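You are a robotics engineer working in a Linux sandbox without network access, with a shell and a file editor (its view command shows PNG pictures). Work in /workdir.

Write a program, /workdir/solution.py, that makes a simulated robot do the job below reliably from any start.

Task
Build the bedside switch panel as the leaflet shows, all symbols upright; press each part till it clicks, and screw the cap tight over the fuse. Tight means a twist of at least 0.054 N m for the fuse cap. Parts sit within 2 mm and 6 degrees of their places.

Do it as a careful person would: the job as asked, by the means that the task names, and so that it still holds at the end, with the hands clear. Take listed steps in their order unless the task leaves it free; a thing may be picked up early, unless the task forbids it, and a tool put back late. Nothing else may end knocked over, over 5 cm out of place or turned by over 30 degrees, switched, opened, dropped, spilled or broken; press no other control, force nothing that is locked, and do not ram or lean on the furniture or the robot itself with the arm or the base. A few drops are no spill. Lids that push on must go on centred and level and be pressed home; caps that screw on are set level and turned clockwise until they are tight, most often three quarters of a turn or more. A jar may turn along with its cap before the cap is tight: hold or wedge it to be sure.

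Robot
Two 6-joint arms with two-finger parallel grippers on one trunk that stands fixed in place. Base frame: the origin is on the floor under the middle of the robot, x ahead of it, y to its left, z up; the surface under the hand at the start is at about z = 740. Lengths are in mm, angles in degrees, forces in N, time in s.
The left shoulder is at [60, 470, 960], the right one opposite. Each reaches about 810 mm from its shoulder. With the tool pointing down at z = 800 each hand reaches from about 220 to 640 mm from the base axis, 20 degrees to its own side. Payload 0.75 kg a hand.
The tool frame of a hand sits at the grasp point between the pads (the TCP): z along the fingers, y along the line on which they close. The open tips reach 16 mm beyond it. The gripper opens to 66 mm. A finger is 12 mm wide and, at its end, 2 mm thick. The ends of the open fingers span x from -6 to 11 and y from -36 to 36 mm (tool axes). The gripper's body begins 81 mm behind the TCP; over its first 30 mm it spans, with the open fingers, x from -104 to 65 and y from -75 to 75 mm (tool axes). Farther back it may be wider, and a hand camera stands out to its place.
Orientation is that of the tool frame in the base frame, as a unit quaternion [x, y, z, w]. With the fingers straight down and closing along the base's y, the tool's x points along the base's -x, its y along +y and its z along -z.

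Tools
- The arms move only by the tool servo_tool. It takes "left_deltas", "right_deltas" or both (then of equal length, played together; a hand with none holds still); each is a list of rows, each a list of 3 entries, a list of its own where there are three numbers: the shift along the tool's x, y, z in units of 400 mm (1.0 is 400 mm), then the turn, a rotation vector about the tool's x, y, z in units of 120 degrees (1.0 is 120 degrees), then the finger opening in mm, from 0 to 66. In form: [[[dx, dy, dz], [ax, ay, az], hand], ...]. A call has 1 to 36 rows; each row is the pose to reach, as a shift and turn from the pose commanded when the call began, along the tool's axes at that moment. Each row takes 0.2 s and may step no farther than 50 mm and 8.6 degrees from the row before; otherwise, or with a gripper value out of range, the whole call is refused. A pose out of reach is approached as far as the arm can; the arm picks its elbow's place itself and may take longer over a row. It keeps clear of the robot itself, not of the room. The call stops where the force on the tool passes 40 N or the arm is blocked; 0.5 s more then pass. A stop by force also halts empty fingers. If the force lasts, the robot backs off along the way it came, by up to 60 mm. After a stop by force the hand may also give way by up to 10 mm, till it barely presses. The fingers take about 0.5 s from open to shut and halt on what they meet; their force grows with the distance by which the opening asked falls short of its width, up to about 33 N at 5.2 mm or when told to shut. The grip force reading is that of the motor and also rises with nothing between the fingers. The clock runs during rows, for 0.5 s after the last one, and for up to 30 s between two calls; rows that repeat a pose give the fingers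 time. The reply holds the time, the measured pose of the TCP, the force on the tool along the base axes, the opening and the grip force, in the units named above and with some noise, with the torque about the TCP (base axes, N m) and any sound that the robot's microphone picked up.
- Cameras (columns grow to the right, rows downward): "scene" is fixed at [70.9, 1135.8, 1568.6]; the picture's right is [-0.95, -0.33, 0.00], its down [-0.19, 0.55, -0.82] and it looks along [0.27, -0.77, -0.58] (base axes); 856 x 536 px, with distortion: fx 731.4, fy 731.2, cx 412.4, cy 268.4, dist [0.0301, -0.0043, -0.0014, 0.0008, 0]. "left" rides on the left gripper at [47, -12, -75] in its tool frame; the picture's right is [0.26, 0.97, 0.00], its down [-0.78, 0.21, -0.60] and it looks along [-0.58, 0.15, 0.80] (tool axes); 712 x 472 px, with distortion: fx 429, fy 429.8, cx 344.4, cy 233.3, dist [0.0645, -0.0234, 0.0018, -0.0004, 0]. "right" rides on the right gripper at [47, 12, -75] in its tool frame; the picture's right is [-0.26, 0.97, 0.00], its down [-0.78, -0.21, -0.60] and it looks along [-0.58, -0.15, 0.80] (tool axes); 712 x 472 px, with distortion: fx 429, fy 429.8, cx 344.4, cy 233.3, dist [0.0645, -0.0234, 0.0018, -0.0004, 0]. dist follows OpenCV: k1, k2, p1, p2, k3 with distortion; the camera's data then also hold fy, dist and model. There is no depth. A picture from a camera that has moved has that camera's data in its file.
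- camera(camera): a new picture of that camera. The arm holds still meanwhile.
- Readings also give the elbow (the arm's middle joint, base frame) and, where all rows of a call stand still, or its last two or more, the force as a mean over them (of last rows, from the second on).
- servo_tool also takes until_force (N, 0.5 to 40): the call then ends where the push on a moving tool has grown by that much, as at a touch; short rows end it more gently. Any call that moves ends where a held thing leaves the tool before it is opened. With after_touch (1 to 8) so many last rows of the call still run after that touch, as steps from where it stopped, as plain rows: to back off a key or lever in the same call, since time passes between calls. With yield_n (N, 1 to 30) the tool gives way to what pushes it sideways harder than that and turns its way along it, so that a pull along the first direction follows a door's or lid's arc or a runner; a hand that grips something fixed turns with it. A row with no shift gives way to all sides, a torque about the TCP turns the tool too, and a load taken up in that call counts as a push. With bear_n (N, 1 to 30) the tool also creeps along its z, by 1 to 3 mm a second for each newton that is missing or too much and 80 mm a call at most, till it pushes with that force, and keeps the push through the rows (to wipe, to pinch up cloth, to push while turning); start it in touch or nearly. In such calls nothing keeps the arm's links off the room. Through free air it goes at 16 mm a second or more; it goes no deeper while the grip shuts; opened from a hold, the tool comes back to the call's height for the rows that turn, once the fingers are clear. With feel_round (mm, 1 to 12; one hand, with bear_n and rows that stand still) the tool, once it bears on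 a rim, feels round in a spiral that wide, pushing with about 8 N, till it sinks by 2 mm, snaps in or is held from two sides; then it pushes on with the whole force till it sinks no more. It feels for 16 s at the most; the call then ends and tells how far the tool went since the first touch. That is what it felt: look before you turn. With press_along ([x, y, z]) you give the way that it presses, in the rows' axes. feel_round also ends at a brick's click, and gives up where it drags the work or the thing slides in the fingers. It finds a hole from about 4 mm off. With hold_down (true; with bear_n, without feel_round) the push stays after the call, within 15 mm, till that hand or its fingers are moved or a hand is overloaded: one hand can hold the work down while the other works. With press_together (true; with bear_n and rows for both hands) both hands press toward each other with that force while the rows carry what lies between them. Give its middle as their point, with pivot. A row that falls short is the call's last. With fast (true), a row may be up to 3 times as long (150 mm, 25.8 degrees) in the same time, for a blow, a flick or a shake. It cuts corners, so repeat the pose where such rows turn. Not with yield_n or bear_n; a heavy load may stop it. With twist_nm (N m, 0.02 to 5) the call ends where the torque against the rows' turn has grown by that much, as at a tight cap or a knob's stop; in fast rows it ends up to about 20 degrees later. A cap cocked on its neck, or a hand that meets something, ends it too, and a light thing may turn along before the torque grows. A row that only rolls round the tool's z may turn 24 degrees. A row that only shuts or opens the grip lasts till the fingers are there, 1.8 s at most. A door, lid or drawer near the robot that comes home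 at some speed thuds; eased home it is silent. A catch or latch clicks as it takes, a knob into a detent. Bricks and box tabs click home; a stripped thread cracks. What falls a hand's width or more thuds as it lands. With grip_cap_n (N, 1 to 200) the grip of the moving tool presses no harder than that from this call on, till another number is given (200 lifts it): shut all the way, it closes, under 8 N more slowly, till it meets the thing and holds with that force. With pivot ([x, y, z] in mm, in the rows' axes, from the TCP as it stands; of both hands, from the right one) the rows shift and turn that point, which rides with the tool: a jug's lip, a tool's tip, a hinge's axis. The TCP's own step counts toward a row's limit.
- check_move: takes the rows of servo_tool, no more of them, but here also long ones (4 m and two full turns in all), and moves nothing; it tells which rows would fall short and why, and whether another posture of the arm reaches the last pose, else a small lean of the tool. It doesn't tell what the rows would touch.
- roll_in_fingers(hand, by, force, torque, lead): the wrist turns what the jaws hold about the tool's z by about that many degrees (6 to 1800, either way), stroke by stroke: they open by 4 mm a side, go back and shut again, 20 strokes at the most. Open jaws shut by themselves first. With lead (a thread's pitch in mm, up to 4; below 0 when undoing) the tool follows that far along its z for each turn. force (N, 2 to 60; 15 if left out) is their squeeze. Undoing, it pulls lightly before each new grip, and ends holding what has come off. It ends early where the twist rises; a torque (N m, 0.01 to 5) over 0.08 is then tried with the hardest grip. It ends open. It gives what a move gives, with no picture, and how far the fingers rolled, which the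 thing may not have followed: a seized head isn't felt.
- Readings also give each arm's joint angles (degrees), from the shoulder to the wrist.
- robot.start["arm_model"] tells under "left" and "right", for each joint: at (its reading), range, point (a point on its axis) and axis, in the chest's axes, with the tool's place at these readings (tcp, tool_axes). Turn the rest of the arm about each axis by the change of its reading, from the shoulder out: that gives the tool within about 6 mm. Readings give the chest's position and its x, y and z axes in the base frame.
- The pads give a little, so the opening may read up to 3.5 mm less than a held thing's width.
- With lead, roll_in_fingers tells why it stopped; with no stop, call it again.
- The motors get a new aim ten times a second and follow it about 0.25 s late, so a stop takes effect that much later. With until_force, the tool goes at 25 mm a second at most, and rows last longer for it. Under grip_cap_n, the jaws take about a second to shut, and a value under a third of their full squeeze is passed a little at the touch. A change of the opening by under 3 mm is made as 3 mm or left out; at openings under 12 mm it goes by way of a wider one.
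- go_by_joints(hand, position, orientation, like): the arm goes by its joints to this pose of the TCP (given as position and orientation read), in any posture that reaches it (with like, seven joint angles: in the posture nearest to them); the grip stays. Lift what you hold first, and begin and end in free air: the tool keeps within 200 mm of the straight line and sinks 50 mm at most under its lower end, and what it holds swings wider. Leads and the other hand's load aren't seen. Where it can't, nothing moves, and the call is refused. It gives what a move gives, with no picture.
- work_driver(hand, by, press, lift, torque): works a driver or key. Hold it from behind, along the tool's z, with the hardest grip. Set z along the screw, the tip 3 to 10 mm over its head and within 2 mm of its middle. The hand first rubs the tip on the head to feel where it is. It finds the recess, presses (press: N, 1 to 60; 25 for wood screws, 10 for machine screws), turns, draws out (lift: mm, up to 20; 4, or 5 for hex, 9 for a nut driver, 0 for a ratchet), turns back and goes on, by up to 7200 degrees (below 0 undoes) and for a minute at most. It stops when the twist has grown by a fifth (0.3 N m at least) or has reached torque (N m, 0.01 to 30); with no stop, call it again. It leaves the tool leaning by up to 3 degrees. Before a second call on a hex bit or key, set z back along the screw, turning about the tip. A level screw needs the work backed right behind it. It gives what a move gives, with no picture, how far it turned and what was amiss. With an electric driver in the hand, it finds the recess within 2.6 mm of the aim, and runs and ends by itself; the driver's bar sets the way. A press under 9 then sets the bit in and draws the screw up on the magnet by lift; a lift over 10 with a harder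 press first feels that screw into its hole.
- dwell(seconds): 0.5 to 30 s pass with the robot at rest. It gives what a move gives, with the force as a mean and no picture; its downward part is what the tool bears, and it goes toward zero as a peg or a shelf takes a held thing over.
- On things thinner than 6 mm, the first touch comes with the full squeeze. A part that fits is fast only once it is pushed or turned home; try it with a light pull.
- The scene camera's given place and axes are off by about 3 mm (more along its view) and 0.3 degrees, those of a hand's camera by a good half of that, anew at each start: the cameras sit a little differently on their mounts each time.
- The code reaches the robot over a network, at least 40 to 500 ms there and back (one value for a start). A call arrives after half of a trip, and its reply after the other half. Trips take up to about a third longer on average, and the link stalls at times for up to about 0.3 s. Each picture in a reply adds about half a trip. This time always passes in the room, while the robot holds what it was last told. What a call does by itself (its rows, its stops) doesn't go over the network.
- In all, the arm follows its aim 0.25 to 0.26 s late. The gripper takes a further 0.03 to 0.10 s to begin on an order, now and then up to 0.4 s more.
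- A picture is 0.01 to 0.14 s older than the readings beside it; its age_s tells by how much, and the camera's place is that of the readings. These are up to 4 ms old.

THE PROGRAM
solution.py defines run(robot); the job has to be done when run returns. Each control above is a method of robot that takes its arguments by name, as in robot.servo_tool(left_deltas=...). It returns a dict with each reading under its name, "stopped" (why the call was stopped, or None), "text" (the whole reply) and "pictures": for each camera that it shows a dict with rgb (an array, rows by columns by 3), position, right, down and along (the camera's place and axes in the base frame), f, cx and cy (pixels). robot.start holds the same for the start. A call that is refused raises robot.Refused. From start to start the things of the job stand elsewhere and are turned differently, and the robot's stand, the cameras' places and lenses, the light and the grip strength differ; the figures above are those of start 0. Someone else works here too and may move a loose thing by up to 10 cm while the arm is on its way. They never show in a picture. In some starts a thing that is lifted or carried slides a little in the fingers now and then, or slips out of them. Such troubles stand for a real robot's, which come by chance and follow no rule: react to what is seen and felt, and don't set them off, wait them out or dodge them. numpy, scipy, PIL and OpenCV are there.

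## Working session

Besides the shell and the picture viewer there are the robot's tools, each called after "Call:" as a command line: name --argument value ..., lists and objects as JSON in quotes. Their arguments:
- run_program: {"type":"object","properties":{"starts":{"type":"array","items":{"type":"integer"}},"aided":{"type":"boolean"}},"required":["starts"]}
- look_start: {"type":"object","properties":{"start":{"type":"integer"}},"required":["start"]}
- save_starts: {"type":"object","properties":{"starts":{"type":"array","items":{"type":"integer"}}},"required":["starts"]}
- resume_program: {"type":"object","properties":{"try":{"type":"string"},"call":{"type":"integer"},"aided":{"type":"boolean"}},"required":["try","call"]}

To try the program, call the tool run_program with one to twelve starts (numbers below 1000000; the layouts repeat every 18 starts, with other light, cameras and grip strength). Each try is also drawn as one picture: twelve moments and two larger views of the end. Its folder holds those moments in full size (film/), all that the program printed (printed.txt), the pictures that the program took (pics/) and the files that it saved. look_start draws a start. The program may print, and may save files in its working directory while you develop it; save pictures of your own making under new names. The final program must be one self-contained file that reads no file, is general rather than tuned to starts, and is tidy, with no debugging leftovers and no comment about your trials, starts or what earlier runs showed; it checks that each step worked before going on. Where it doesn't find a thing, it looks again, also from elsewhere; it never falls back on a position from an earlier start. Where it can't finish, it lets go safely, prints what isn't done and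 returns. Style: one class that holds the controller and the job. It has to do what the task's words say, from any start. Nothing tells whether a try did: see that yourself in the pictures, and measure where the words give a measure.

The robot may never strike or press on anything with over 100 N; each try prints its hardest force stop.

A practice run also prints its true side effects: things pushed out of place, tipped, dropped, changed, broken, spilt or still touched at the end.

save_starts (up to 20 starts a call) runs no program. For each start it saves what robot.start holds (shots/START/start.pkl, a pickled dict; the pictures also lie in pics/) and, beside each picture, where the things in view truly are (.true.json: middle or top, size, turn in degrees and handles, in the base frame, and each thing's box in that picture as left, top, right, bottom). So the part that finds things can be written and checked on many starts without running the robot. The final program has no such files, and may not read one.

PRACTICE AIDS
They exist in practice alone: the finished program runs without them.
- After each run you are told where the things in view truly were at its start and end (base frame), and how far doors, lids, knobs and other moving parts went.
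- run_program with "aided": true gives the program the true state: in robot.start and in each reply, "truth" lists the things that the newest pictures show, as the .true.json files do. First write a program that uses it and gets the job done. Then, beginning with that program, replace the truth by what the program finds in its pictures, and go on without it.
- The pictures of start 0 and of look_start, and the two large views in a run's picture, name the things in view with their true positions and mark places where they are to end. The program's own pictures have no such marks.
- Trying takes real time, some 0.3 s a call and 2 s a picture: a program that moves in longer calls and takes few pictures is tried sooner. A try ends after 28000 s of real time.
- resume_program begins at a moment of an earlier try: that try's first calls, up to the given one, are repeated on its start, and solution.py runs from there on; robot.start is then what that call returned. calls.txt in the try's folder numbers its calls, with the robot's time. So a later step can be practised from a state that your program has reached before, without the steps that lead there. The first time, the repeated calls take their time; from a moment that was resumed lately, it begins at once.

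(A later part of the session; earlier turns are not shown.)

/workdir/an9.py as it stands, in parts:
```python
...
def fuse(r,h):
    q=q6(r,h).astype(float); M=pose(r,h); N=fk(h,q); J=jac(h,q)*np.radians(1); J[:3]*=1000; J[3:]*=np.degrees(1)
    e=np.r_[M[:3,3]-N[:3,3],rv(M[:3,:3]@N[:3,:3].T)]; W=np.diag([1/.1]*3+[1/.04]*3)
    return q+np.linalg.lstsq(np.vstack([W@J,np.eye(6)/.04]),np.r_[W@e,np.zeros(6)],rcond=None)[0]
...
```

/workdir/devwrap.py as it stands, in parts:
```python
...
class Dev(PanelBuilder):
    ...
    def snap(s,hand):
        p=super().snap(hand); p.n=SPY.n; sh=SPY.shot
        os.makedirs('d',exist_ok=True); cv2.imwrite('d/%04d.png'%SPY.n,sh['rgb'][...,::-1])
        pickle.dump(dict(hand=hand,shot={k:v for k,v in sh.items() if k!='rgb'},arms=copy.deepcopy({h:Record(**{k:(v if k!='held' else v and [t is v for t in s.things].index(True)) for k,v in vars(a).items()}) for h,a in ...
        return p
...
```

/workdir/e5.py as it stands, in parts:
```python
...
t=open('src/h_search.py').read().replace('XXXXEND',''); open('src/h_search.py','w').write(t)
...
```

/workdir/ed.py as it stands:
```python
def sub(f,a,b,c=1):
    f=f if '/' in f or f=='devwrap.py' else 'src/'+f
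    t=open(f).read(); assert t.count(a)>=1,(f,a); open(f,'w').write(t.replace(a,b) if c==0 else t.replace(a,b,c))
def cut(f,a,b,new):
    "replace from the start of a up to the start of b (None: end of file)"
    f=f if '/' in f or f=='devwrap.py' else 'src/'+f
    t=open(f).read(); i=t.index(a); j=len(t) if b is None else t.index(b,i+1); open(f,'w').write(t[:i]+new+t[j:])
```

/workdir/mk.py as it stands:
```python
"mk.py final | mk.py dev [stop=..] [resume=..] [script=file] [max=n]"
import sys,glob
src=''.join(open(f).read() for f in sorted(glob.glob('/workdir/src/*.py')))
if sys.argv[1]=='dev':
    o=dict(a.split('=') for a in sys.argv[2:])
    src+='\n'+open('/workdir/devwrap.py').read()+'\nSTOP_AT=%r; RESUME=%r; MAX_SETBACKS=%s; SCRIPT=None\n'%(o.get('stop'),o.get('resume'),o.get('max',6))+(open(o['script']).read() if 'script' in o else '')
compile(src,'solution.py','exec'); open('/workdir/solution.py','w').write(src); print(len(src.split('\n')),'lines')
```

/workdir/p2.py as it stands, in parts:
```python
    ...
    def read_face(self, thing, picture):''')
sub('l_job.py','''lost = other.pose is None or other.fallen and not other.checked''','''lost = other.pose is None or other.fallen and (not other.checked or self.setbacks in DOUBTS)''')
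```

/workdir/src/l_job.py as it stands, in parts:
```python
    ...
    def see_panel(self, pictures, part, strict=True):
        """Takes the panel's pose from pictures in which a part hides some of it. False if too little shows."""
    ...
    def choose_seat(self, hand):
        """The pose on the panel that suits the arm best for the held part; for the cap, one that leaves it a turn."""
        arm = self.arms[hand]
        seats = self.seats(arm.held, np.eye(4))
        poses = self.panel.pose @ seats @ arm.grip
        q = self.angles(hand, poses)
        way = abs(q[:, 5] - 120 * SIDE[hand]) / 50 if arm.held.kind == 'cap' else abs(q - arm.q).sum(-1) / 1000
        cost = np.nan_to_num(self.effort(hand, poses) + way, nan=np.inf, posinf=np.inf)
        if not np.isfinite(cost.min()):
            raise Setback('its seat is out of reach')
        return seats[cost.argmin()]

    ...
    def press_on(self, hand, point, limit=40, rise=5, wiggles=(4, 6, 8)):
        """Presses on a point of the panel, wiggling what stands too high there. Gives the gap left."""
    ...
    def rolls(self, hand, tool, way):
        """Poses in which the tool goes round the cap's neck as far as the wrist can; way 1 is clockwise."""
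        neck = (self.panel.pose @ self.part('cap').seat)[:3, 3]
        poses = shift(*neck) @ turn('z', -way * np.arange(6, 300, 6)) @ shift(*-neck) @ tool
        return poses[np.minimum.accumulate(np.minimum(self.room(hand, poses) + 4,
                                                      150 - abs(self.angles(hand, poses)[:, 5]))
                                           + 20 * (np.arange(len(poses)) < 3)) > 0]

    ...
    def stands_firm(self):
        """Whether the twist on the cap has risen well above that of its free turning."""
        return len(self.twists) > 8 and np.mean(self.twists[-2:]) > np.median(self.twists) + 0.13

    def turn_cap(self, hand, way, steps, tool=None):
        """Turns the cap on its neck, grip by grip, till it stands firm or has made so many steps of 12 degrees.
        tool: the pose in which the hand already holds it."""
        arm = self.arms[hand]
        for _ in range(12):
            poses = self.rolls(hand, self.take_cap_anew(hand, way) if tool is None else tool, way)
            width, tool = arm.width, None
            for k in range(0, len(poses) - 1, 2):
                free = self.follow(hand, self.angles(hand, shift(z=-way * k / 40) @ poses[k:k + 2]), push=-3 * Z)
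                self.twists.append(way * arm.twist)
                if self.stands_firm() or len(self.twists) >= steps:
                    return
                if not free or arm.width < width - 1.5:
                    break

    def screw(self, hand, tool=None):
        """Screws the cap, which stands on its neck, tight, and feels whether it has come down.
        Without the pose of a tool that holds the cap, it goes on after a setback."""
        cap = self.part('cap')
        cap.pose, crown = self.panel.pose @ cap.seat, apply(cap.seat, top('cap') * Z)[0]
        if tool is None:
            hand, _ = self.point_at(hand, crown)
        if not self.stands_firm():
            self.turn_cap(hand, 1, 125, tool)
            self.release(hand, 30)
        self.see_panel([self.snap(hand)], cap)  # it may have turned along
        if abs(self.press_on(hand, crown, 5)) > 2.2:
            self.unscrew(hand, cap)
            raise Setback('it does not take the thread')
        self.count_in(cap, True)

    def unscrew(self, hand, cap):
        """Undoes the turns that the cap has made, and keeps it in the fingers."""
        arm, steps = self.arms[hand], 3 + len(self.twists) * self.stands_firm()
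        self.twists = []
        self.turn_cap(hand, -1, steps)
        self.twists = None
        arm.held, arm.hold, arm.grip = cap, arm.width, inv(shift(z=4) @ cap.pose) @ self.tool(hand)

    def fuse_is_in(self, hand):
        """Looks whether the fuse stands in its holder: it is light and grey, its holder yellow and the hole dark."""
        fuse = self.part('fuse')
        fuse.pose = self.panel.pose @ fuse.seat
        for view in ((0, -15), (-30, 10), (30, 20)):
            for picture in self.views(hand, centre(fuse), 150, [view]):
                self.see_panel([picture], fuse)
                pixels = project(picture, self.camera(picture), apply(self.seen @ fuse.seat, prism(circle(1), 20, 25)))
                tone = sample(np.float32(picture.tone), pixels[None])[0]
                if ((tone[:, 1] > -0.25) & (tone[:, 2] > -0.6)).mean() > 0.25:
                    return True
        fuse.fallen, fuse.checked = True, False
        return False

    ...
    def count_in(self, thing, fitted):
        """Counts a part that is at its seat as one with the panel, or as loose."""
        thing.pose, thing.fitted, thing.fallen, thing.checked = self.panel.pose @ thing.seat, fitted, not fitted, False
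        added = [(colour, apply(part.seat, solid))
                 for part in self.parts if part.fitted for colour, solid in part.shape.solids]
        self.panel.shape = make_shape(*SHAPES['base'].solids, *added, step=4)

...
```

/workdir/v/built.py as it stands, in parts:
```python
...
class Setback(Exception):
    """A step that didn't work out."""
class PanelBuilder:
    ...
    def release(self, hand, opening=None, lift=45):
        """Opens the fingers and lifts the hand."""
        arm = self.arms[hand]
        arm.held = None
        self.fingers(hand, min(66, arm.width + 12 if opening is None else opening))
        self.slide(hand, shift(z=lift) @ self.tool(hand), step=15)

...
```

```bash
cd /workdir && cat src/h_search.py src/g_calibrate.py
```

```text
    # ------------------------------------------------------------ finding things by their colours

    def flatten(self, picture, image, xs, ys, height):
        """An image that belongs to a picture, as it falls on a level grid."""
        grid = np.array([[0, xs[1] - xs[0], xs[0]], [ys[1] - ys[0], 0, ys[0]], [0, 0, TABLE + height], [0, 0, 1]])
        return cv2.warpPerspective(image, picture.lens @ inv(self.camera(picture))[:3] @ grid, (len(ys), len(xs)),
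                                   flags=cv2.INTER_LINEAR | cv2.WARP_INVERSE_MAP)

    def covered(self, picture, things):
        """Mask of the pixels that these things cover."""
        mask, camera = np.zeros_like(picture.mask), self.camera(picture)
        for thing in things:
            corners = apply(thing.pose, thing.shape.corners)
            if apply(inv(camera), corners)[:, 2].min() > 10:
                cv2.fillConvexPoly(mask, cv2.convexHull(np.int32(project(picture, camera, corners))), 1)
        return mask

    def search(self, thing, pictures, region, others=(), odd=False, yaws=None, aloft=False):
        """Likely poses of a part in a region (x from, x to, y from, y to) as (score, pose), best first.
        odd: it may have fallen; aloft: it lies on the panel."""
        kind, shape = thing.kind, thing.shape
        step = np.clip(shape.radius / 10, 1.2, 4)
        half = int((shape.radius + 10) / step)
        span = np.arange(-half, half + 1) * step
        xs, ys = (np.arange(low + span[0], high - span[0], step) for low, high in (region[:2], region[2:]))
        pictures = [p for p in pictures if self.flatten(p, p.mask, xs[::4], ys[::4], 0).any()]
        masks = [p.mask * (1 - self.covered(p, [o for o in others if o.kind not in FLOORS])) for p in pictures]
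        floors = [self.covered(p, [o for o in others if o.kind in FLOORS]) for p in pictures]

        @cache
        def layer(colour, height):
            total, seen = np.full((2, len(xs), len(ys)), 0.01, np.float32) * np.float32([0.3, 1])[:, None, None]
            for picture, mask, floor in zip(pictures, masks, floors):
                likes = picture.likes(colour)
                if colour == 'mat' and floor.any():
                    likes = np.maximum(likes, floor * np.max([picture.likes(c) for c in ('gold', 'wood', 'slate')], 0))
                likes = self.flatten(picture, mask * likes, xs, ys, height)
                if ys[-1] > self.brim:
                    pale = self.flatten(picture, mask * picture.likes('pale'), xs, ys, height) * (ys > self.brim)
                    likes = np.maximum(likes, pale) if colour == 'mat' else likes * (1 - pale)
                total += likes
                seen += self.flatten(picture, mask, xs, ys, height)
            return total / seen

        def share(group, angle):
            spin = cv2.getRotationMatrix2D((half, half), float(angle), 1)
            return sum(cv2.filter2D(image, -1, cv2.warpAffine(np.float32(spots), spin, spots.shape))
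                       for spots, image in group)[half:-half, half:-half]

        found, decks = [], (65,) if self.part('cover').fitted else (20, 45, 58, 68)
        lifts = decks if aloft else (0, 10) if kind in ROUND or odd and kind in MODULES else (0,)
        for rest, lift in product(rests(thing, odd), lifts):
            heights, solids = top_view(shape, rest, span, span)
            colours, levels = np.array([colour for colour, _ in shape.solids])[solids], np.round(heights / 5) * 5 + lift
            ring = abs(ndimage.distance_transform_edt(heights < 0) * step - 6) < 3.5
            around = 1 - layer(colours[heights == heights.max()][0], levels.max()) if aloft \
                else np.maximum(layer('mat', lift), layer('mat', levels.max()))
            groups = [[(ring / ring.sum(), around)]]
            for colour in set(colours[heights > 0]):
                own = (colours == colour) & (heights > 0)
                spots = [own & (levels == level) for level in set(levels[own])]
                spots = [spot for spot in spots if spot.sum() > 0.15 * own.sum()]
                groups.append([(spot / np.sum(spots), layer(colour, levels[spot][0])) for spot in spots])
            angles = np.arange(0, 360, 4 if shape.radius > 50 else 10) if yaws is None else yaws
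            angles = angles[:1] if kind in ROUND and rest[2, 2] > 0.99 else angles
            scores = np.array([np.prod([share(group, angle) + 0.15 for group in groups], 0) for angle in angles])
            best = scores.max(0) ** (1 / len(groups)) - 0.15
            least = 0.55 if kind == 'cap' else 0.65 if kind == 'fuse' and not aloft else 0.33
            peaks = (best > least) & (best == ndimage.maximum_filter(best, half))
            for i, j in zip(*np.nonzero(peaks)):
                place = shift(xs[half + i], ys[half + j], TABLE + lift) @ turn('z', angles[scores[:, i, j].argmax()])
                trial = Record(shape=shape, pose=place @ rest)
                under = np.array([[*place[:2, 3], TABLE + 7]])
                gap = min((-depth_in(o.shape.planes, apply(inv(o.pose), under))[0] for o in others if o.kind in FLOORS),
                          default=99)
                borne = aloft or gap < (4 if lift else 14 if 0.5 < rest[2, 2] < 0.9 else np.inf)
                if borne and not any(overlap(trial, o) for o in others if o.shape.radius > shape.radius / 2):
                    found.append((best[i, j], trial.pose))
        return sorted(found, key=lambda item: -item[0])

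    def others(self, thing, pose=None):
        """The other loose things whose places are known; with a pose, only those near it."""
        return [other for other in self.things if other is not thing and other.pose is not None and not other.fitted
                and (thing is not self.block or other.kind != 'fuse')
                and (pose is None or norm(centre(other) - pose[:3, 3]) < 40 + thing.shape.radius + other.shape.radius)]

    def ribs(self, pose, pictures):
        """From -1 to 1: how the knob's look speaks for a pose. Its side is striped lengthwise; its ends are plain."""
        lying, votes = abs(pose[2, 2]) < 0.5, []
        angles = np.arctan2(pose[2, 1], pose[2, 0]) + np.linspace(-1, 1, 25) * (0.6 if lying else np.pi)
        rings = [(11, 4), (11, 7), (11, 10)] if lying else [(radius, 15 * (pose[2, 2] > 0)) for radius in (6, 7, 8)]
        points = np.array([prism(radius * np.c_[np.cos(angles), np.sin(angles)], z) for radius, z in rings])
        for picture in pictures:
            pixels = project(picture, self.camera(picture), apply(pose, points))
            if shows(picture, pixels.reshape(-1, 2)).all():
                light = np.log(sample(picture.rgb, pixels).mean(-1) + 6)
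                stripes, rest = np.diff(light.mean(0)).std(), np.diff(light - light.mean(0)).std()
                votes.append(np.clip((stripes - 2 * rest) / 0.04 if lying else 0.6 - stripes / 0.12, -1, 1))
        return np.mean(votes) if votes else 0.0

    def fit_near(self, thing, pictures, pose):
        """Fits a lying thing near a pose; a big one, whose parallel edges can mislead, from several beginnings."""
        others = self.others(thing, pose)
        best = self.fit(thing, pictures, FLAT, pose, others, reach=6)
        for x, y, yaw in sorted(product((0, -9, 9), (0, -9, 9), (0, -6, 6)), key=norm)[1:]:
            if best.share > 0.8 or thing.shape.radius < 50 or len(pictures) > 3:
                break
            fit = self.fit(thing, pictures, FLAT, pose @ shift(x, y) @ turn('z', yaw), others, reach=7)
            best = max(best, fit, key=lambda fit: fit.share * min(fit.count, 100))
        if thing.kind == 'knob':
            best.share += 0.2 * self.ribs(best.pose, pictures)
        return best

    def trials(self, thing, pictures, region, odd=False, slack=0.0):
        """Poses that colours and edges speak for, as (merit, pose), best first; slack lets in poorer ones."""
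        trials = []
        for score, pose in self.search(thing, pictures, region, self.others(thing), odd)[:20]:
            if trials and max(merit for merit, _ in trials) > 2 * score + 1.7 + slack:
                break
            fit = self.fit_near(thing, pictures, pose)
            least = 0.58 - slack / 3 if thing.kind == 'fuse' else min(0.45 - slack / 8, 1.2 - score)
            if fit.count > 10 and fit.share > least:
                trials.append((2 * score + 2 * fit.share * fit.count / (fit.count + 30), fit.pose))
        return sorted(trials, key=lambda trial: -trial[0])

    def find(self, thing, pictures, region, odd=False):
        """Gives a thing its likeliest pose in a region. False if none is good enough."""
        if thing.kind == 'fuse' and not thing.fallen:
            return self.find(self.block, pictures, np.add(region, (-50, 50, -50, 50))) and self.find_fuse(pictures)
        trials = self.trials(thing, pictures, region, odd)
        if not trials:
            return False
        last, thing.pose = thing.pose, trials[0][1]
        if thing.known and last is not None:
            twins = thing.pose @ symmetries(thing)
            probes = [[0, 0], [0 if thing.kind in ROUND else 20, 0], [0, 20], [1, 1]]
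            gaps = norm((twins - last) @ probes, axis=1).max(1)
            thing.pose, thing.known = twins[gaps.argmin()], gaps.min() < 8
        else:
            thing.known = False
        return True

    def share_out(self, pictures):
        """Finds all the modules that are not yet fitted, each at a place of its own."""
        things = [thing for thing in self.parts if thing.kind in MODULES and not thing.fitted]
        for thing in things:
            thing.pose, thing.known, thing.checked = None, False, False
        trials = [(merit, row, pose) for row, thing in enumerate(things)
                  for merit, pose in self.trials(thing, pictures, AREA, thing.fallen, 0.6)]
        places, poses, merits = [], {}, np.zeros((len(things), len(trials)))
        for merit, row, pose in sorted(trials, key=lambda trial: -trial[0]):
            places.append(apply(pose, things[row].shape.middle)[0])
            column = (norm(np.subtract(places, places[-1]), axis=1) < 27).argmax()
            if not merits[row, column]:
                merits[row, column], poses[row, column] = merit, pose
        for row, column in zip(*linear_sum_assignment(merits, maximize=True)):
            things[row].pose = poses.get((row, column))

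    def find_fuse(self, pictures):
        """Tells at which end of its block the fuse stands."""
        fuse = self.part('fuse')
        fit = max((self.fit(fuse, pictures, FLAT * [0.03, 0.03, 1, 1, 1, 0.001], self.block.pose @ shift(0, y, 4),
                            [self.block], reach=3) for y in (-44, 44)), key=lambda fit: fit.share * (fit.count > 10))
        if fit.share > 0.22:
            fuse.pose = fit.pose
        return fit.share > 0.22

    def stand_out(self, kind, pose, picture, others):
        """How well the marks of a kind of part show where they would be at a pose; None if that place is hidden."""
        (way, size, places), camera, tone = MARKS[kind], self.camera(picture), np.float32(picture.tone)
        places, colour = np.array(places), SHAPES[kind].solids[-1][0]
        spot = box(np.linspace(-5, 5, 11), np.linspace(-3, 3, 9), [0]) if way is PATTERN \
            else prism([*circle(0.45 * size), *circle(0.85 * size)], 0)
        face = prism([*circle(5.5), *circle(7.5)], 0) if kind in ROUND \
            else box(np.linspace(-7, 7, 5), np.linspace(-18, 18, 13), places[:1, 2])
        face, marks = apply(pose, face), apply(pose, np.vstack(places[:, None] + spot))
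        facing = unit(camera[:3, 3] - pose[:3, 3]) @ pose[:3, 2] * (-1 if kind in ROUND else 1)
        hidden = any(hides(other, marks, camera[:3, 3]).any() or hides(other, face, camera[:3, 3]).mean() > 0.3
                     for other in others)
        face, marks = project(picture, camera, face), project(picture, camera, marks)
        if facing < 0.4 or hidden or not shows(picture, marks).all():
            return None
        plain, marks = np.median(sample(tone, face[None])[0, shows(picture, face)], 0), sample(tone, marks[None])[0]
        if kind in MODULES and likeness(np.r_[plain[:2], TONES[colour][3]], colour) < 0.03:
            return 0.0
        if way is PATTERN:
            return 3 * norm(marks - (spot + Z) @ np.linalg.lstsq(spot + Z, marks, rcond=None)[0], axis=1).mean()
        return (marks.mean(0) - plain) @ way

    def marked(self, thing, pose, pictures):
        """Whether most of some pictures show a module's marks at a pose, one way round or another."""
        return np.median([max(self.stand_out(thing.kind, twin, picture, []) or 0 for twin in pose @ symmetries(thing))
                          for picture in pictures]) > 0.3

    def read_face(self, thing, picture):
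        """Tells by its marks which part a thing is and which way round it lies. False if they don't show.
        A reading that goes against an earlier one has to be borne out by another."""
        alike = next(group for group in (NARROW, WIDE, [thing.kind]) if thing.kind in group)
        flips, others = symmetries(thing), [other for other in self.others(thing, thing.pose) if other.kind in SMALL]
        twins = sorted((part for part in self.parts if part.kind in alike and not part.fitted or part is thing),
                       key=lambda part: (part is not thing, part.known))
        readings = [(self.stand_out(twin.kind, pose, picture, others), twin, pose)
                    for twin, pose in product(twins, thing.pose @ flips)]
        readings = [reading for reading in readings if reading[0] is not None]
        if not readings:
            return False
        value, twin, pose = max(readings, key=lambda reading: reading[0])
        if thing.kind in ROUND:
            thing.pose, thing.known = pose if value > 0.1 + 0.2 * abs(pose[2, 2]) else pose @ flips[1], True
        elif value > max(0.3, 2 * max((v for v, t, p in readings if t is twin and p is not pose), default=np.inf)):
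            sure = not (thing.known or twin.known) or twin is thing and apart(pose, thing.pose)[1] < 1
            thing.pose, thing.known, thing.checked = twin.pose, twin.known and sure, twin.checked
            twin.pose, twin.known, twin.checked = pose, sure, True
        else:
            return False
        return True

    # ------------------------------------------------------------ calibration

    def sight(self, picture, thing, pose):
        """How a big part lies before a camera, if its edges show that well."""
        fit = self.fit(thing, [picture], FREE, pose, reach=7)
        fit = self.fit(thing, [picture], FREE, fit.pose, reach=2.5)
        if fit.share < 0.5 or fit.count < 0.2 * len(thing.shape.points):
            return []
        spread = 4 * inv(fit.stiff + 1e-3 * np.eye(6)) + np.diag([0.3] * 3 + [0.07] * 3) ** 2
        return [Record(hand=picture.hand, q=picture.q, thing=thing, seen=inv(self.camera(picture)) @ fit.pose,
                       weight=inv(np.linalg.cholesky(spread)))]

    def calibrate(self, sightings):
        """Sets the arms' errors and the big parts' places so that the sightings agree. Gives each one's misfit."""
        things = list({id(sighting.thing): sighting.thing for sighting in sightings}.values())
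        count = 2 * len(ERROR_SPREAD)

        def misfits(values):
            for arm, errors in zip(self.arms.values(), values[:count].reshape(2, -1)):
                arm.errors = errors * ERROR_SPREAD
            for thing, (x, y, yaw) in zip(things, values[count:].reshape(-1, 3)):
                thing.pose = shift(x, y, TABLE) @ turn('z', yaw)
            seen = np.array([self.camera(s) @ s.seen for s in sightings])
            held = np.array([s.thing.pose for s in sightings])
            gaps = np.c_[(seen - held)[:, :3, 3], to_vector(seen @ inv(held))[:, 3:]]
            gaps = np.einsum('nij,nj->ni', [s.weight for s in sightings], gaps)
            sizes = norm(gaps, axis=1, keepdims=True) + 1e-6
            return np.r_[(gaps * np.sqrt(np.log1p((sizes / limit) ** 2)) * limit / sizes).ravel(), values[:count]]

        values = np.concatenate([arm.errors / ERROR_SPREAD for arm in self.arms.values()]
                                + [[*thing.pose[:2, 3], heading(thing.pose)] for thing in things])
        for limit in (30, 4):
            values = least_squares(misfits, values, method='lm', ftol=1e-3).x
        return norm(misfits(values)[:-count].reshape(-1, 6), axis=1)

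    def calibrate_by(self, pictures, things, rough=False):
        """Calibrates on the big parts in these pictures; rough if the cameras may still be degrees off.
        Gives the sightings that agree and their share."""
        sightings = []
        for picture, thing in product(pictures, things):
            if len(self.seen_edges(picture, self.camera(picture), thing, thing.pose)) > 0.2 * len(thing.shape.points):
                poses = [thing.pose]
                if rough:
                    yaws = heading(thing.pose) + np.arange(-9, 10, 3)
                    poses = [pose for _, pose in self.search(thing, [picture], square(centre(thing), 50), yaws=yaws)]
                sightings += self.sight(picture, thing, poses[0]) if poses else []
        if not sightings:
            raise Setback('the big parts are not to be seen')
        misfits = self.calibrate(sightings + self.sightings)
        good = [sighting for sighting, misfit in zip(sightings, misfits) if misfit < 4]
        return good, len(good) / len(sightings)

    def keep(self, sightings):
        """Keeps sightings for later calibrations, each tied to its part as that lies now."""
        places = {id(sighting.thing): Record(pose=sighting.thing.pose) for sighting in sightings}
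        for sighting in sightings:
            sighting.thing = places[id(sighting.thing)]
        self.sightings += sightings
```

```bash
cd /workdir && cat src/i_map.py src/j_plan.py
```

```text
    # ------------------------------------------------------------ free room and reach

    def find_brim(self, pictures):
        """Where, on the left, the green mat gives way to the pale table beside it."""
        xs = np.arange(*AREA[:2], 10)
        mat = np.max([self.flatten(p, p.likes('mat') * p.mask, xs, MAP_Y, 0) > 0.3 for p in pictures], 0)
        return MAP_Y[mat.mean(0) > 0.3].max() - 25

    def carve(self, pictures, blocked=()):
        """Lowers the bound on the height of unknown things wherever a picture sees past it to the table.
        Things on the next table can look like table, so there it comes all the way down only round blocked parts."""
        known, near = self.others(None), spread(stamp(blocked), 60) > 0
        for picture in pictures:
            hidden, white = cv2.dilate(self.covered(picture, known), np.ones((9, 9))), picture.likes('white') > 0.2
            mat = fill(np.maximum(hidden, picture.likes('mat') > 0.3), 5) * picture.mask
            table, bare = (fill(np.maximum(image, white), 15) * picture.mask for image in (mat, hidden))
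            self.mat |= (self.flatten(picture, mat, MAP_X, MAP_Y, 0) > 0.5) & (MAP_Y < self.brim + 45)
            for height in range(0, 80, 8):
                on_mat, on_table, on_bare = (self.flatten(picture, image, MAP_X, MAP_Y, height) > 0.5
                                             for image in (mat, table, bare))
                free = on_mat | on_table & (MAP_Y > self.brim)
                free &= (MAP_Y < self.brim + 55) | (height > 45) | near & on_bare
                self.clutter[free] = np.minimum(self.clutter[free], height)
        self.clutter[:(self.mat.mean(1) > 0.3).argmax() + 4] = 0  # the table ends where the mat does
        self.clutter = ndimage.grey_opening(self.clutter, 5)  # a speck is no thing

    def strays(self, hand):
        """Looks whether something lies in the base's lane that is not known to be there."""
        seen, free = np.zeros((2, *self.lane.shape))
        for picture in self.views(hand, self.berth[:3, 3], 340, ((-40, -10), (40, -10))):
            mask = picture.mask * (1 - cv2.dilate(self.covered(picture, self.others(None)), np.ones((21, 21))))
            seen += self.flatten(picture, mask, MAP_X, MAP_Y, 0)
            free += self.flatten(picture, mask * (likeness(picture.tone, 'mat', 1) > 0.2), MAP_X, MAP_Y, 0)
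        odd = (seen > 0.9) & (free < 0.3) & self.lane & (self.mat.mean(1) > 0.3)[:, None]
        return ndimage.binary_erosion(odd, np.ones((5, 5))).any()

    def terrain(self, without=None, among=None):
        """Maps of how high things stand: as they are, and spread by a finger's and by a hand's margin, which shrinks
        after setbacks. Of the known things they hold all but one, or those given."""
        leaflet = np.float32(np.clip(2.5 * (MAP_X - 750), 0, 300))[:, None]
        heights = np.maximum(np.maximum(self.clutter, leaflet), stamp(self.others(without) if among is None else among))
        return Record(heights=heights, near=spread(heights, 5), wide=spread(heights, 20 if self.setbacks < 2 else 9))

    def room(self, hand, poses):
        """By about how many degrees the arm stays within its bounds at these poses; below zero where it can't."""
        q = self.angles(hand, poses)
        room = np.minimum(q - JOINT_RANGE[0], JOINT_RANGE[1] - q).min(-1)
        for barred in self.arms[hand].barred:
            room = np.minimum(room, np.nan_to_num(abs(q - barred).max(-1), nan=99) - 7)
        return np.nan_to_num(np.minimum(room, (body_gap(hand, forward(hand, q)) - 14) / 1.5), nan=-99)

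    def effort(self, hand, poses, openings=None, terrain=None, margin=0.0):
        """How awkward each tool pose is for an arm: inf if it is out of reach or, given a terrain, blocked."""
        lean = np.degrees(np.arccos(np.clip(-poses[..., 2, 2], -1, 1)))
        cost = np.where(lean < 50, (lean / 70) ** 2, np.inf)
        if terrain:
            for opening in np.unique(openings):
                some = np.isfinite(cost) & (openings == opening)
                body = lowest(poses[some], BODY_POINTS, terrain.wide) - margin
                tight, near = (lowest(poses[some], finger_points(opening), heights) - margin
                               for heights in (terrain.heights, terrain.near))
                cost[some] += np.where((body > 6) & (tight > 1), np.exp(-body.clip(0) / 12) + 0.6 * (near < 1), np.inf)
        some = np.isfinite(cost)
        room = np.minimum(self.room(hand, poses[some]), self.room(hand, shift(z=50) @ poses[some]) + 3)
        cost[some] += np.where(room > 2, 1.5 * np.exp(-room.clip(0) / 9), np.inf)
        return cost

    # ------------------------------------------------------------ planning

    def site(self):
        """The pose at which the panel is built up."""
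        return self.panel.pose if self.berth is None else self.berth

    def seats(self, thing, panel):
        """The poses in which a part sits right on the panel."""
        spins = {'cover': (0, 180)}.get(thing.kind, range(0, 360, 15) if thing.kind in ROUND else (0,))
        return panel[..., None, :, :] @ thing.seat @ turn('z', np.array(spins))

    def fitting_efforts(self, thing, ways, panel):
        """The effort of fitting a part, for each hand and grip."""
        poses = self.seats(thing, panel)[..., None, :, :] @ ways.poses[ways.fits]
        efforts = np.full((2, *panel.shape[:-2], len(ways.fits)), np.inf)
        efforts[..., ways.fits] = [2 * self.effort(hand, poses).min(-2) for hand in SIDE]
        return efforts + ways.hidden

    def grip_efforts(self, thing, ways, poses, terrain):
        """The effort of taking or leaving a thing at each pose, for each hand and grip."""
        tools = poses[:, None] @ ways.poses
        level = abs(tools[..., 2, 1]) < 0.2
        openings = np.broadcast_to(np.minimum(ways.widths + 15, 66), level.shape)
        efforts = np.full((2, *level.shape), np.inf)
        efforts[:, level] = [1 + self.effort(hand, tools[level], openings[level], terrain) for hand in SIDE]
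        off_centre, endwise = norm(ways.poses[:, :2, 3], axis=-1) / 40, abs(ways.poses[:, 2, 1]) > 0.9
        return efforts + off_centre * (thing.kind in PLATES) + 1.5 * endwise * (thing.kind in MODULES)

    def accessible(self, thing, among=None):
        """Whether some grip on a part is free, with all other things about or just these."""
        terrain = self.terrain(thing, among)
        return np.isfinite(self.grip_efforts(thing, grips(thing.kind), facing_up(thing)[None], terrain)).any()

    def fixtures(self):
        """The things that are never set aside."""
        return [thing for thing in self.others(None) if thing.kind not in SMALL + PLATES]

    def hindrance(self, thing):
        """A part that keeps the fingers from another and can itself be taken, if there is one."""
        among = self.fixtures()
        near = [other for other in self.others(thing) if other.kind in SMALL + PLATES]
        near.sort(key=lambda other: (other.kind in SMALL, -norm(centre(other) - centre(thing))))
        for other in near if self.accessible(thing, [t for t in among if t is not thing]) else []:
            if self.accessible(thing, [t for t in (*among, other) if t is not thing]):
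                among.append(other)
            elif self.accessible(other):
                return other
        return None

    def poised(self, tools):
        """What speaks for each hand and grip: that the hand hovers over it already, and has not missed with it."""
        def near(pose, distance, angle):
            return np.less(np.transpose(apart(pose, tools)), (distance, angle)).all(-1)

        return np.array([0.4 * near(self.tool(hand), 150, 25) - 1.5 * sum(near(tool, 8, 8) for tool in arm.missed)
                         for hand, arm in self.arms.items()])

    def places(self, thing, terrain):
        """Poses in which a thing can be put down on the mat, and what speaks against each."""
        blocked = (terrain.heights > 0) | ~self.mat | self.lane
        gaps = ndimage.distance_transform_edt(~blocked) * 2.5
        spots = np.array(list(product(np.arange(280, 660, 15), np.arange(-590, 600, 15), [TABLE])))
        spots = spots[gaps[cells(spots)] > np.ptp(thing.shape.corners, axis=0)[:2].min() / 2 + 12]
        detour = (norm(spots - centre(thing), axis=1) + 0.5 * norm(spots - self.site()[:3, 3], axis=1)) / 600
        detour += 0.6 * np.exp(-(gaps[cells(spots)] - thing.shape.radius).clip(0) / 15)
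        chosen, noise = [], np.random.default_rng(self.setbacks).uniform(0, 0.1 * self.setbacks, len(spots))
        for index in np.argsort(detour + noise):
            if len(chosen) < 50 and all(norm(spots[index] - spots[k]) > 14 + len(chosen) for k in chosen):
                chosen.append(index)
        side, up = 90 if thing.kind in ROUND else 86, thing.pose[2, :3]
        tilts = [np.eye(4)] if thing.kind in PLATES else list(turn('y', np.array([0, -side, side])))
        if up[2] < -0.7 or abs(up[1]) > 0.7:  # on its face or on its end, it may have to be moved as it lies
            tilts.append(turn('x', 180 if up[2] < -0.7 else side * np.sign(up[1])))
        turns = np.array([turn('z', yaw) @ resting(thing.shape, tilt) for yaw in range(0, 360, 20) for tilt in tilts])
        poses = (shift(*spots[chosen].T)[:, None] @ turns).reshape(-1, 4, 4)
        free = gaps[cells(apply(poses, foot_points(thing.shape)))].min(-1) > 10
        free &= np.greater(np.transpose(apart(thing.pose, poses)), (20, 15)).any(1)
        lying = abs(poses[:, 2, 2]) < 0.5
        unsteady = 2 * ~lying if thing.kind == 'fuse' else lying * (1 if thing.kind in ROUND else 0.1)
        return poses[free], (np.repeat(detour[chosen], len(turns)) + unsteady)[free]

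    def plan(self, thing, aside=()):
        """The next grip on a part, and where to put it down with it (None: it can be fitted with that grip).
        aside: room that the part has to make, as things."""
        ways, terrain, thing.pose = grips(thing.kind), self.terrain(thing), facing_up(thing)
        taking = self.grip_efforts(thing, ways, thing.pose[None], terrain)[:, 0] - self.poised(thing.pose @ ways.poses)
        taking += np.random.default_rng(self.setbacks).uniform(0, 0.4 * self.setbacks, taking.shape)
        holding = self.fitting_efforts(thing, ways, self.site())
        total, spot = taking + holding, None
        if aside or total.min() > 3.2:
            terrain = self.terrain(among=[*self.others(thing), *aside])
            poses, drawback = self.places(thing, terrain)
            efforts = np.concatenate([self.grip_efforts(thing, ways, some, terrain)
                                      for some in np.array_split(poses, 12)], 1)
            for _ in range(6):
                onward = efforts + (drawback + (efforts + holding[:, None]).min((0, 2)).clip(max=30))[:, None]
                holding = np.minimum(holding, onward.min(1, initial=np.inf))
            if len(poses) and (aside or (taking + onward.min(1)).min() < total.min()):
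                total, spot = taking + onward.min(1), poses[onward.argmin(1)]
        if not np.isfinite(total.min()) or aside and spot is None:
            self.blocked = thing
            raise Setback('there is no way to take it')
        side, way = np.unravel_index(total.argmin(), total.shape)
        return Record(hand=list(SIDE)[side], grip=ways.poses[way], width=ways.widths[way],
                      spot=None if spot is None else spot[side, way])

    def crossings(self, poses, blocked):
        """How many points round the foot of the base lie on the blocked part of a map, at each pose."""
        foot = self.panel.shape.points[self.panel.shape.points[:, 2] < 1] * [1.08, 1.1, 1]
        return blocked[cells(apply(poses, foot))].sum(-1)

    def floors(self):
        """Map of the loose plates and the fuse's block."""
        return stamp([thing for thing in self.others(None) if thing.kind in FLOORS]) > 0

    def berth_efforts(self, berths):
        """The effort of fitting all parts with the base at each of these poses."""
        cost = np.zeros(len(berths))
        for thing in [thing for thing in self.parts if not thing.fitted]:
            ways = grips(thing.kind)
            ways.fits &= thing.kind not in ROUND or abs(ways.poses[:, 1, 1] - 1) < 1e-6
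            ways.fits &= norm(ways.poses[:, :2, 3], axis=-1) < 50
            efforts = self.fitting_efforts(thing, ways, berths).min(-1)
            right = int(thing.kind == 'fuse' or thing.pose is not None and thing.pose[1, 3] < 0)
            cost += np.minimum(efforts[right], efforts[1 - right] + (30 if thing.kind in ('fuse', *PLATES) else 2.5))
        return cost

    def choose_berth(self):
        """A place for the base at which both arms reach all seats, with little in the way."""
        turned = wrap(-90 - heading(self.panel.pose)) * np.array([0, 0.5, 1])
        berths = np.array([shift(x, y, TABLE) @ turn('z', heading(self.panel.pose) + angle)
                           for x, y, angle in product(range(350, 460, 15), range(-60, 140, 15), turned)])
        distance, angle = apart(self.panel.pose, berths)
        cost = self.berth_efforts(berths) + distance / 150 + angle / 40
        fixed = (self.clutter > 8) | ~self.mat | self.floors()
        small = [thing for thing in self.others(None) if thing.kind in SMALL]
        places = np.array([centre(thing) for thing in small]).reshape(-1, 3)
        bother = np.array([0.7 if self.accessible(thing, self.fixtures()) else 8.0 for thing in small])
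        for index in np.nonzero(np.isfinite(cost))[0]:
            way = np.array([between(self.panel.pose, berths[index], share) for share in np.linspace(0.2, 1, 5)])
            swept = (abs(apply(inv(way), places)[..., :2]) < (140, 118)).all(-1).any(0)
            cost[index] += 0.7 * self.crossings(way, fixed).sum() + bother[swept].sum()
        return berths[cost.argmin()]
```

```bash
cd /workdir && python3 - <<'E'
from ed import *
sub('l_job.py','''        arm = self.arms[hand]
        for _ in range(12):
            poses = self.rolls(''','''        arm, end = self.arms[hand], len(self.twists) + steps
        for _ in range(12):
            poses = self.rolls(''')
sub('l_job.py',"if self.stands_firm() or len(self.twists) >= steps:","if self.stands_firm() or len(self.twists) == end:")
sub('l_job.py','''        if not self.stands_firm():
            self.turn_cap(hand, 1, 125, tool)
            self.release(hand, 30)
        self.see_panel([self.snap(hand)], cap)  # it may have turned along
        if abs(self.press_on(hand, crown, 5)) > 2.2:
            self.unscrew(hand, cap)
            raise Setback('it does not take the thread')
        self.count_in(cap, True)
''','''        for tool in (tool, None):  # once more if it has taken the thread late
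            if not self.stands_firm():
                self.turn_cap(hand, 1, 120, tool)
                self.release(hand, 30)
            self.see_panel([self.snap(hand)], cap)  # the panel may have turned along
            if abs(self.press_on(hand, crown, 5)) > 2.2:
                self.unscrew(hand, cap)
                raise Setback('it does not take the thread')
            if self.stands_firm():
                break
        else:
            print('The cap has come down but does not feel tight.')
        self.count_in(cap, True)
''')
sub('l_job.py','''        arm, steps = self.arms[hand], 3 + len(self.twists) * self.stands_firm()
        self.twists = []
''','''        arm, steps, self.twists = self.arms[hand], min(len(self.twists), 85) + 3, []
''')
sub('l_job.py','''        fuse.pose = self.panel.pose @ fuse.seat
        for view in''','''        fuse.pose, fuse.fallen, fuse.checked = self.panel.pose @ fuse.seat, True, False
        for view in''')
sub('l_job.py','''                    return True
        fuse.fallen, fuse.checked = True, False
        return False
''','''                    return True
        return False
''')
E
sed -n '/def rolls/,/def finish/p' src/l_job.py; awk 'length>120' src/*.py
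```

```text
    def rolls(self, hand, tool, way):
        """Poses in which the tool goes round the cap's neck as far as the wrist can; way 1 is clockwise."""
        neck = (self.panel.pose @ self.part('cap').seat)[:3, 3]
        poses = shift(*neck) @ turn('z', -way * np.arange(6, 300, 6)) @ shift(*-neck) @ tool
        return poses[np.minimum.accumulate(np.minimum(self.room(hand, poses) + 4,
                                                      150 - abs(self.angles(hand, poses)[:, 5]))
                                           + 20 * (np.arange(len(poses)) < 3)) > 0]

    def take_cap_anew(self, hand, way):
        """Opens the fingers round the cap on its neck, turns the wrist against the way and takes the cap."""
        cap = self.part('cap')
        self.fingers(hand, 34)
        for stage in ('turn', 'centre'):
            self.see_panel([self.snap(hand)], cap)
            tool = tool_at((self.seen @ cap.seat)[:3, 3] + 8 * Z, heading(self.tool(hand)))
            cap.pose = self.panel.pose @ cap.seat
            self.settle(hand, tool, 0.6, 3, step=5)
            if stage == 'turn':
                self.follow(hand, self.angles(hand, np.vstack([tool[None], self.rolls(hand, tool, -way)])))
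        if self.fingers(hand, 0) < 10:
            cap.fallen, cap.checked, self.twists = True, False, None
            self.release(hand, 66)
            raise Setback('it is not on its neck')
        return tool

    def stands_firm(self):
        """Whether the twist on the cap has risen well above that of its free turning."""
        return len(self.twists) > 8 and np.mean(self.twists[-2:]) > np.median(self.twists) + 0.13

    def turn_cap(self, hand, way, steps, tool=None):
        """Turns the cap on its neck, grip by grip, till it stands firm or has made so many steps of 12 degrees.
        tool: the pose in which the hand already holds it."""
        arm, end = self.arms[hand], len(self.twists) + steps
        for _ in range(12):
            poses = self.rolls(hand, self.take_cap_anew(hand, way) if tool is None else tool, way)
            width, tool = arm.width, None
            for k in range(0, len(poses) - 1, 2):
                free = self.follow(hand, self.angles(hand, shift(z=-way * k / 40) @ poses[k:k + 2]), push=-3 * Z)
                self.twists.append(way * arm.twist)
                if self.stands_firm() or len(self.twists) == end:
                    return
                if not free or arm.width < width - 1.5:
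                    break

    def screw(self, hand, tool=None):
        """Screws the cap, which stands on its neck, tight, and feels whether it has come down.
        Without the pose of a tool that holds the cap, it goes on after a setback."""
        cap = self.part('cap')
        cap.pose, crown = self.panel.pose @ cap.seat, apply(cap.seat, top('cap') * Z)[0]
        if tool is None:
            hand, _ = self.point_at(hand, crown)
        for tool in (tool, None):  # once more if it has taken the thread late
            if not self.stands_firm():
                self.turn_cap(hand, 1, 120, tool)
                self.release(hand, 30)
            self.see_panel([self.snap(hand)], cap)  # the panel may have turned along
            if abs(self.press_on(hand, crown, 5)) > 2.2:
                self.unscrew(hand, cap)
                raise Setback('it does not take the thread')
            if self.stands_firm():
                break
        else:
            print('The cap has come down but does not feel tight.')
        self.count_in(cap, True)

    def unscrew(self, hand, cap):
        """Undoes the turns that the cap has made, and keeps it in the fingers."""
        arm, steps, self.twists = self.arms[hand], min(len(self.twists), 85) + 3, []
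        self.turn_cap(hand, -1, steps)
        self.twists = None
        arm.held, arm.hold, arm.grip = cap, arm.width, inv(shift(z=4) @ cap.pose) @ self.tool(hand)

    def fuse_is_in(self, hand):
        """Looks whether the fuse stands in its holder: it is light and grey, its holder yellow and the hole dark."""
        fuse = self.part('fuse')
        fuse.pose, fuse.fallen, fuse.checked = self.panel.pose @ fuse.seat, True, False
        for view in ((0, -15), (-30, 10), (30, 20)):
            for picture in self.views(hand, centre(fuse), 150, [view]):
                self.see_panel([picture], fuse)
                pixels = project(picture, self.camera(picture), apply(self.seen @ fuse.seat, prism(circle(1), 20, 25)))
                tone = sample(np.float32(picture.tone), pixels[None])[0]
                if ((tone[:, 1] > -0.25) & (tone[:, 2] > -0.6)).mean() > 0.25:
                    return True
        return False

    def insert(self, thing, hand):
        """Fits the held part."""
        arm, snaps = self.arms[hand], self.snaps
        tool = self.enter(hand, self.choose_seat(hand))
        if thing.kind == 'cap':
            arm.held, self.twists = None, []
            return self.screw(hand, shift(z=3.8) @ tool)
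        self.release(hand, arm.width + 9)
        if thing.kind == 'fuse' and not self.fuse_is_in(hand):
            raise Setback('it is not in its holder')
        if self.snaps == snaps and thing.kind != 'fuse':
            self.finish(thing, hand)
        self.count_in(thing, True)

    def finish(self, thing, hand):
```

```bash
cd /workdir && cp -r src src_bak_096 && python3 mk.py final && python3 -m pyflakes solution.py 2>&1 | head; python3 -c "
import ast;t=ast.parse(open('solution.py').read());print([n.name for n in t.body if isinstance(n,ast.ClassDef)])"; grep -n "open(\|pickle\|truth\|start [0-9]" solution.py; sed -n 1,40p solution.py
```

```text
2201 lines
python3.13: No module named pyflakes
['Setback', 'PanelBuilder']
"""Builds the bedside switch panel with two arms and their hand cameras."""
import re
from functools import cache
from itertools import product
from types import SimpleNamespace as Record

import cv2
import numpy as np
from numpy.linalg import inv, norm
from scipy import ndimage
from scipy.optimize import least_squares, linear_sum_assignment
from scipy.spatial import ConvexHull
from scipy.spatial.transform import Rotation

# ---------------------------------------------------------------- geometry (mm, degrees, N)

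TABLE = 740.0
X, Y, Z = np.eye(3)


def shift(x=0.0, y=0.0, z=0.0):
    """Translation as a 4 x 4 pose; arrays give a stack of poses."""
    offset = np.stack(np.broadcast_arrays(x, y, z), -1)
    pose = np.tile(np.eye(4), offset.shape[:-1] + (1, 1))
    pose[..., :3, 3] = offset
    return pose


def turn(axis, angle):
    """Rotation about 'x', 'y' or 'z' as a 4 x 4 pose; arrays give a stack of poses."""
    i, j = {'x': (1, 2), 'y': (2, 0), 'z': (0, 1)}[axis]
    angle = np.radians(angle)
    pose = np.tile(np.eye(4), np.shape(angle) + (1, 1))
    pose[..., i, i] = pose[..., j, j] = np.cos(angle)
    pose[..., j, i] = np.sin(angle)
    pose[..., i, j] = -np.sin(angle)
    return pose


def from_vector(vector):
```

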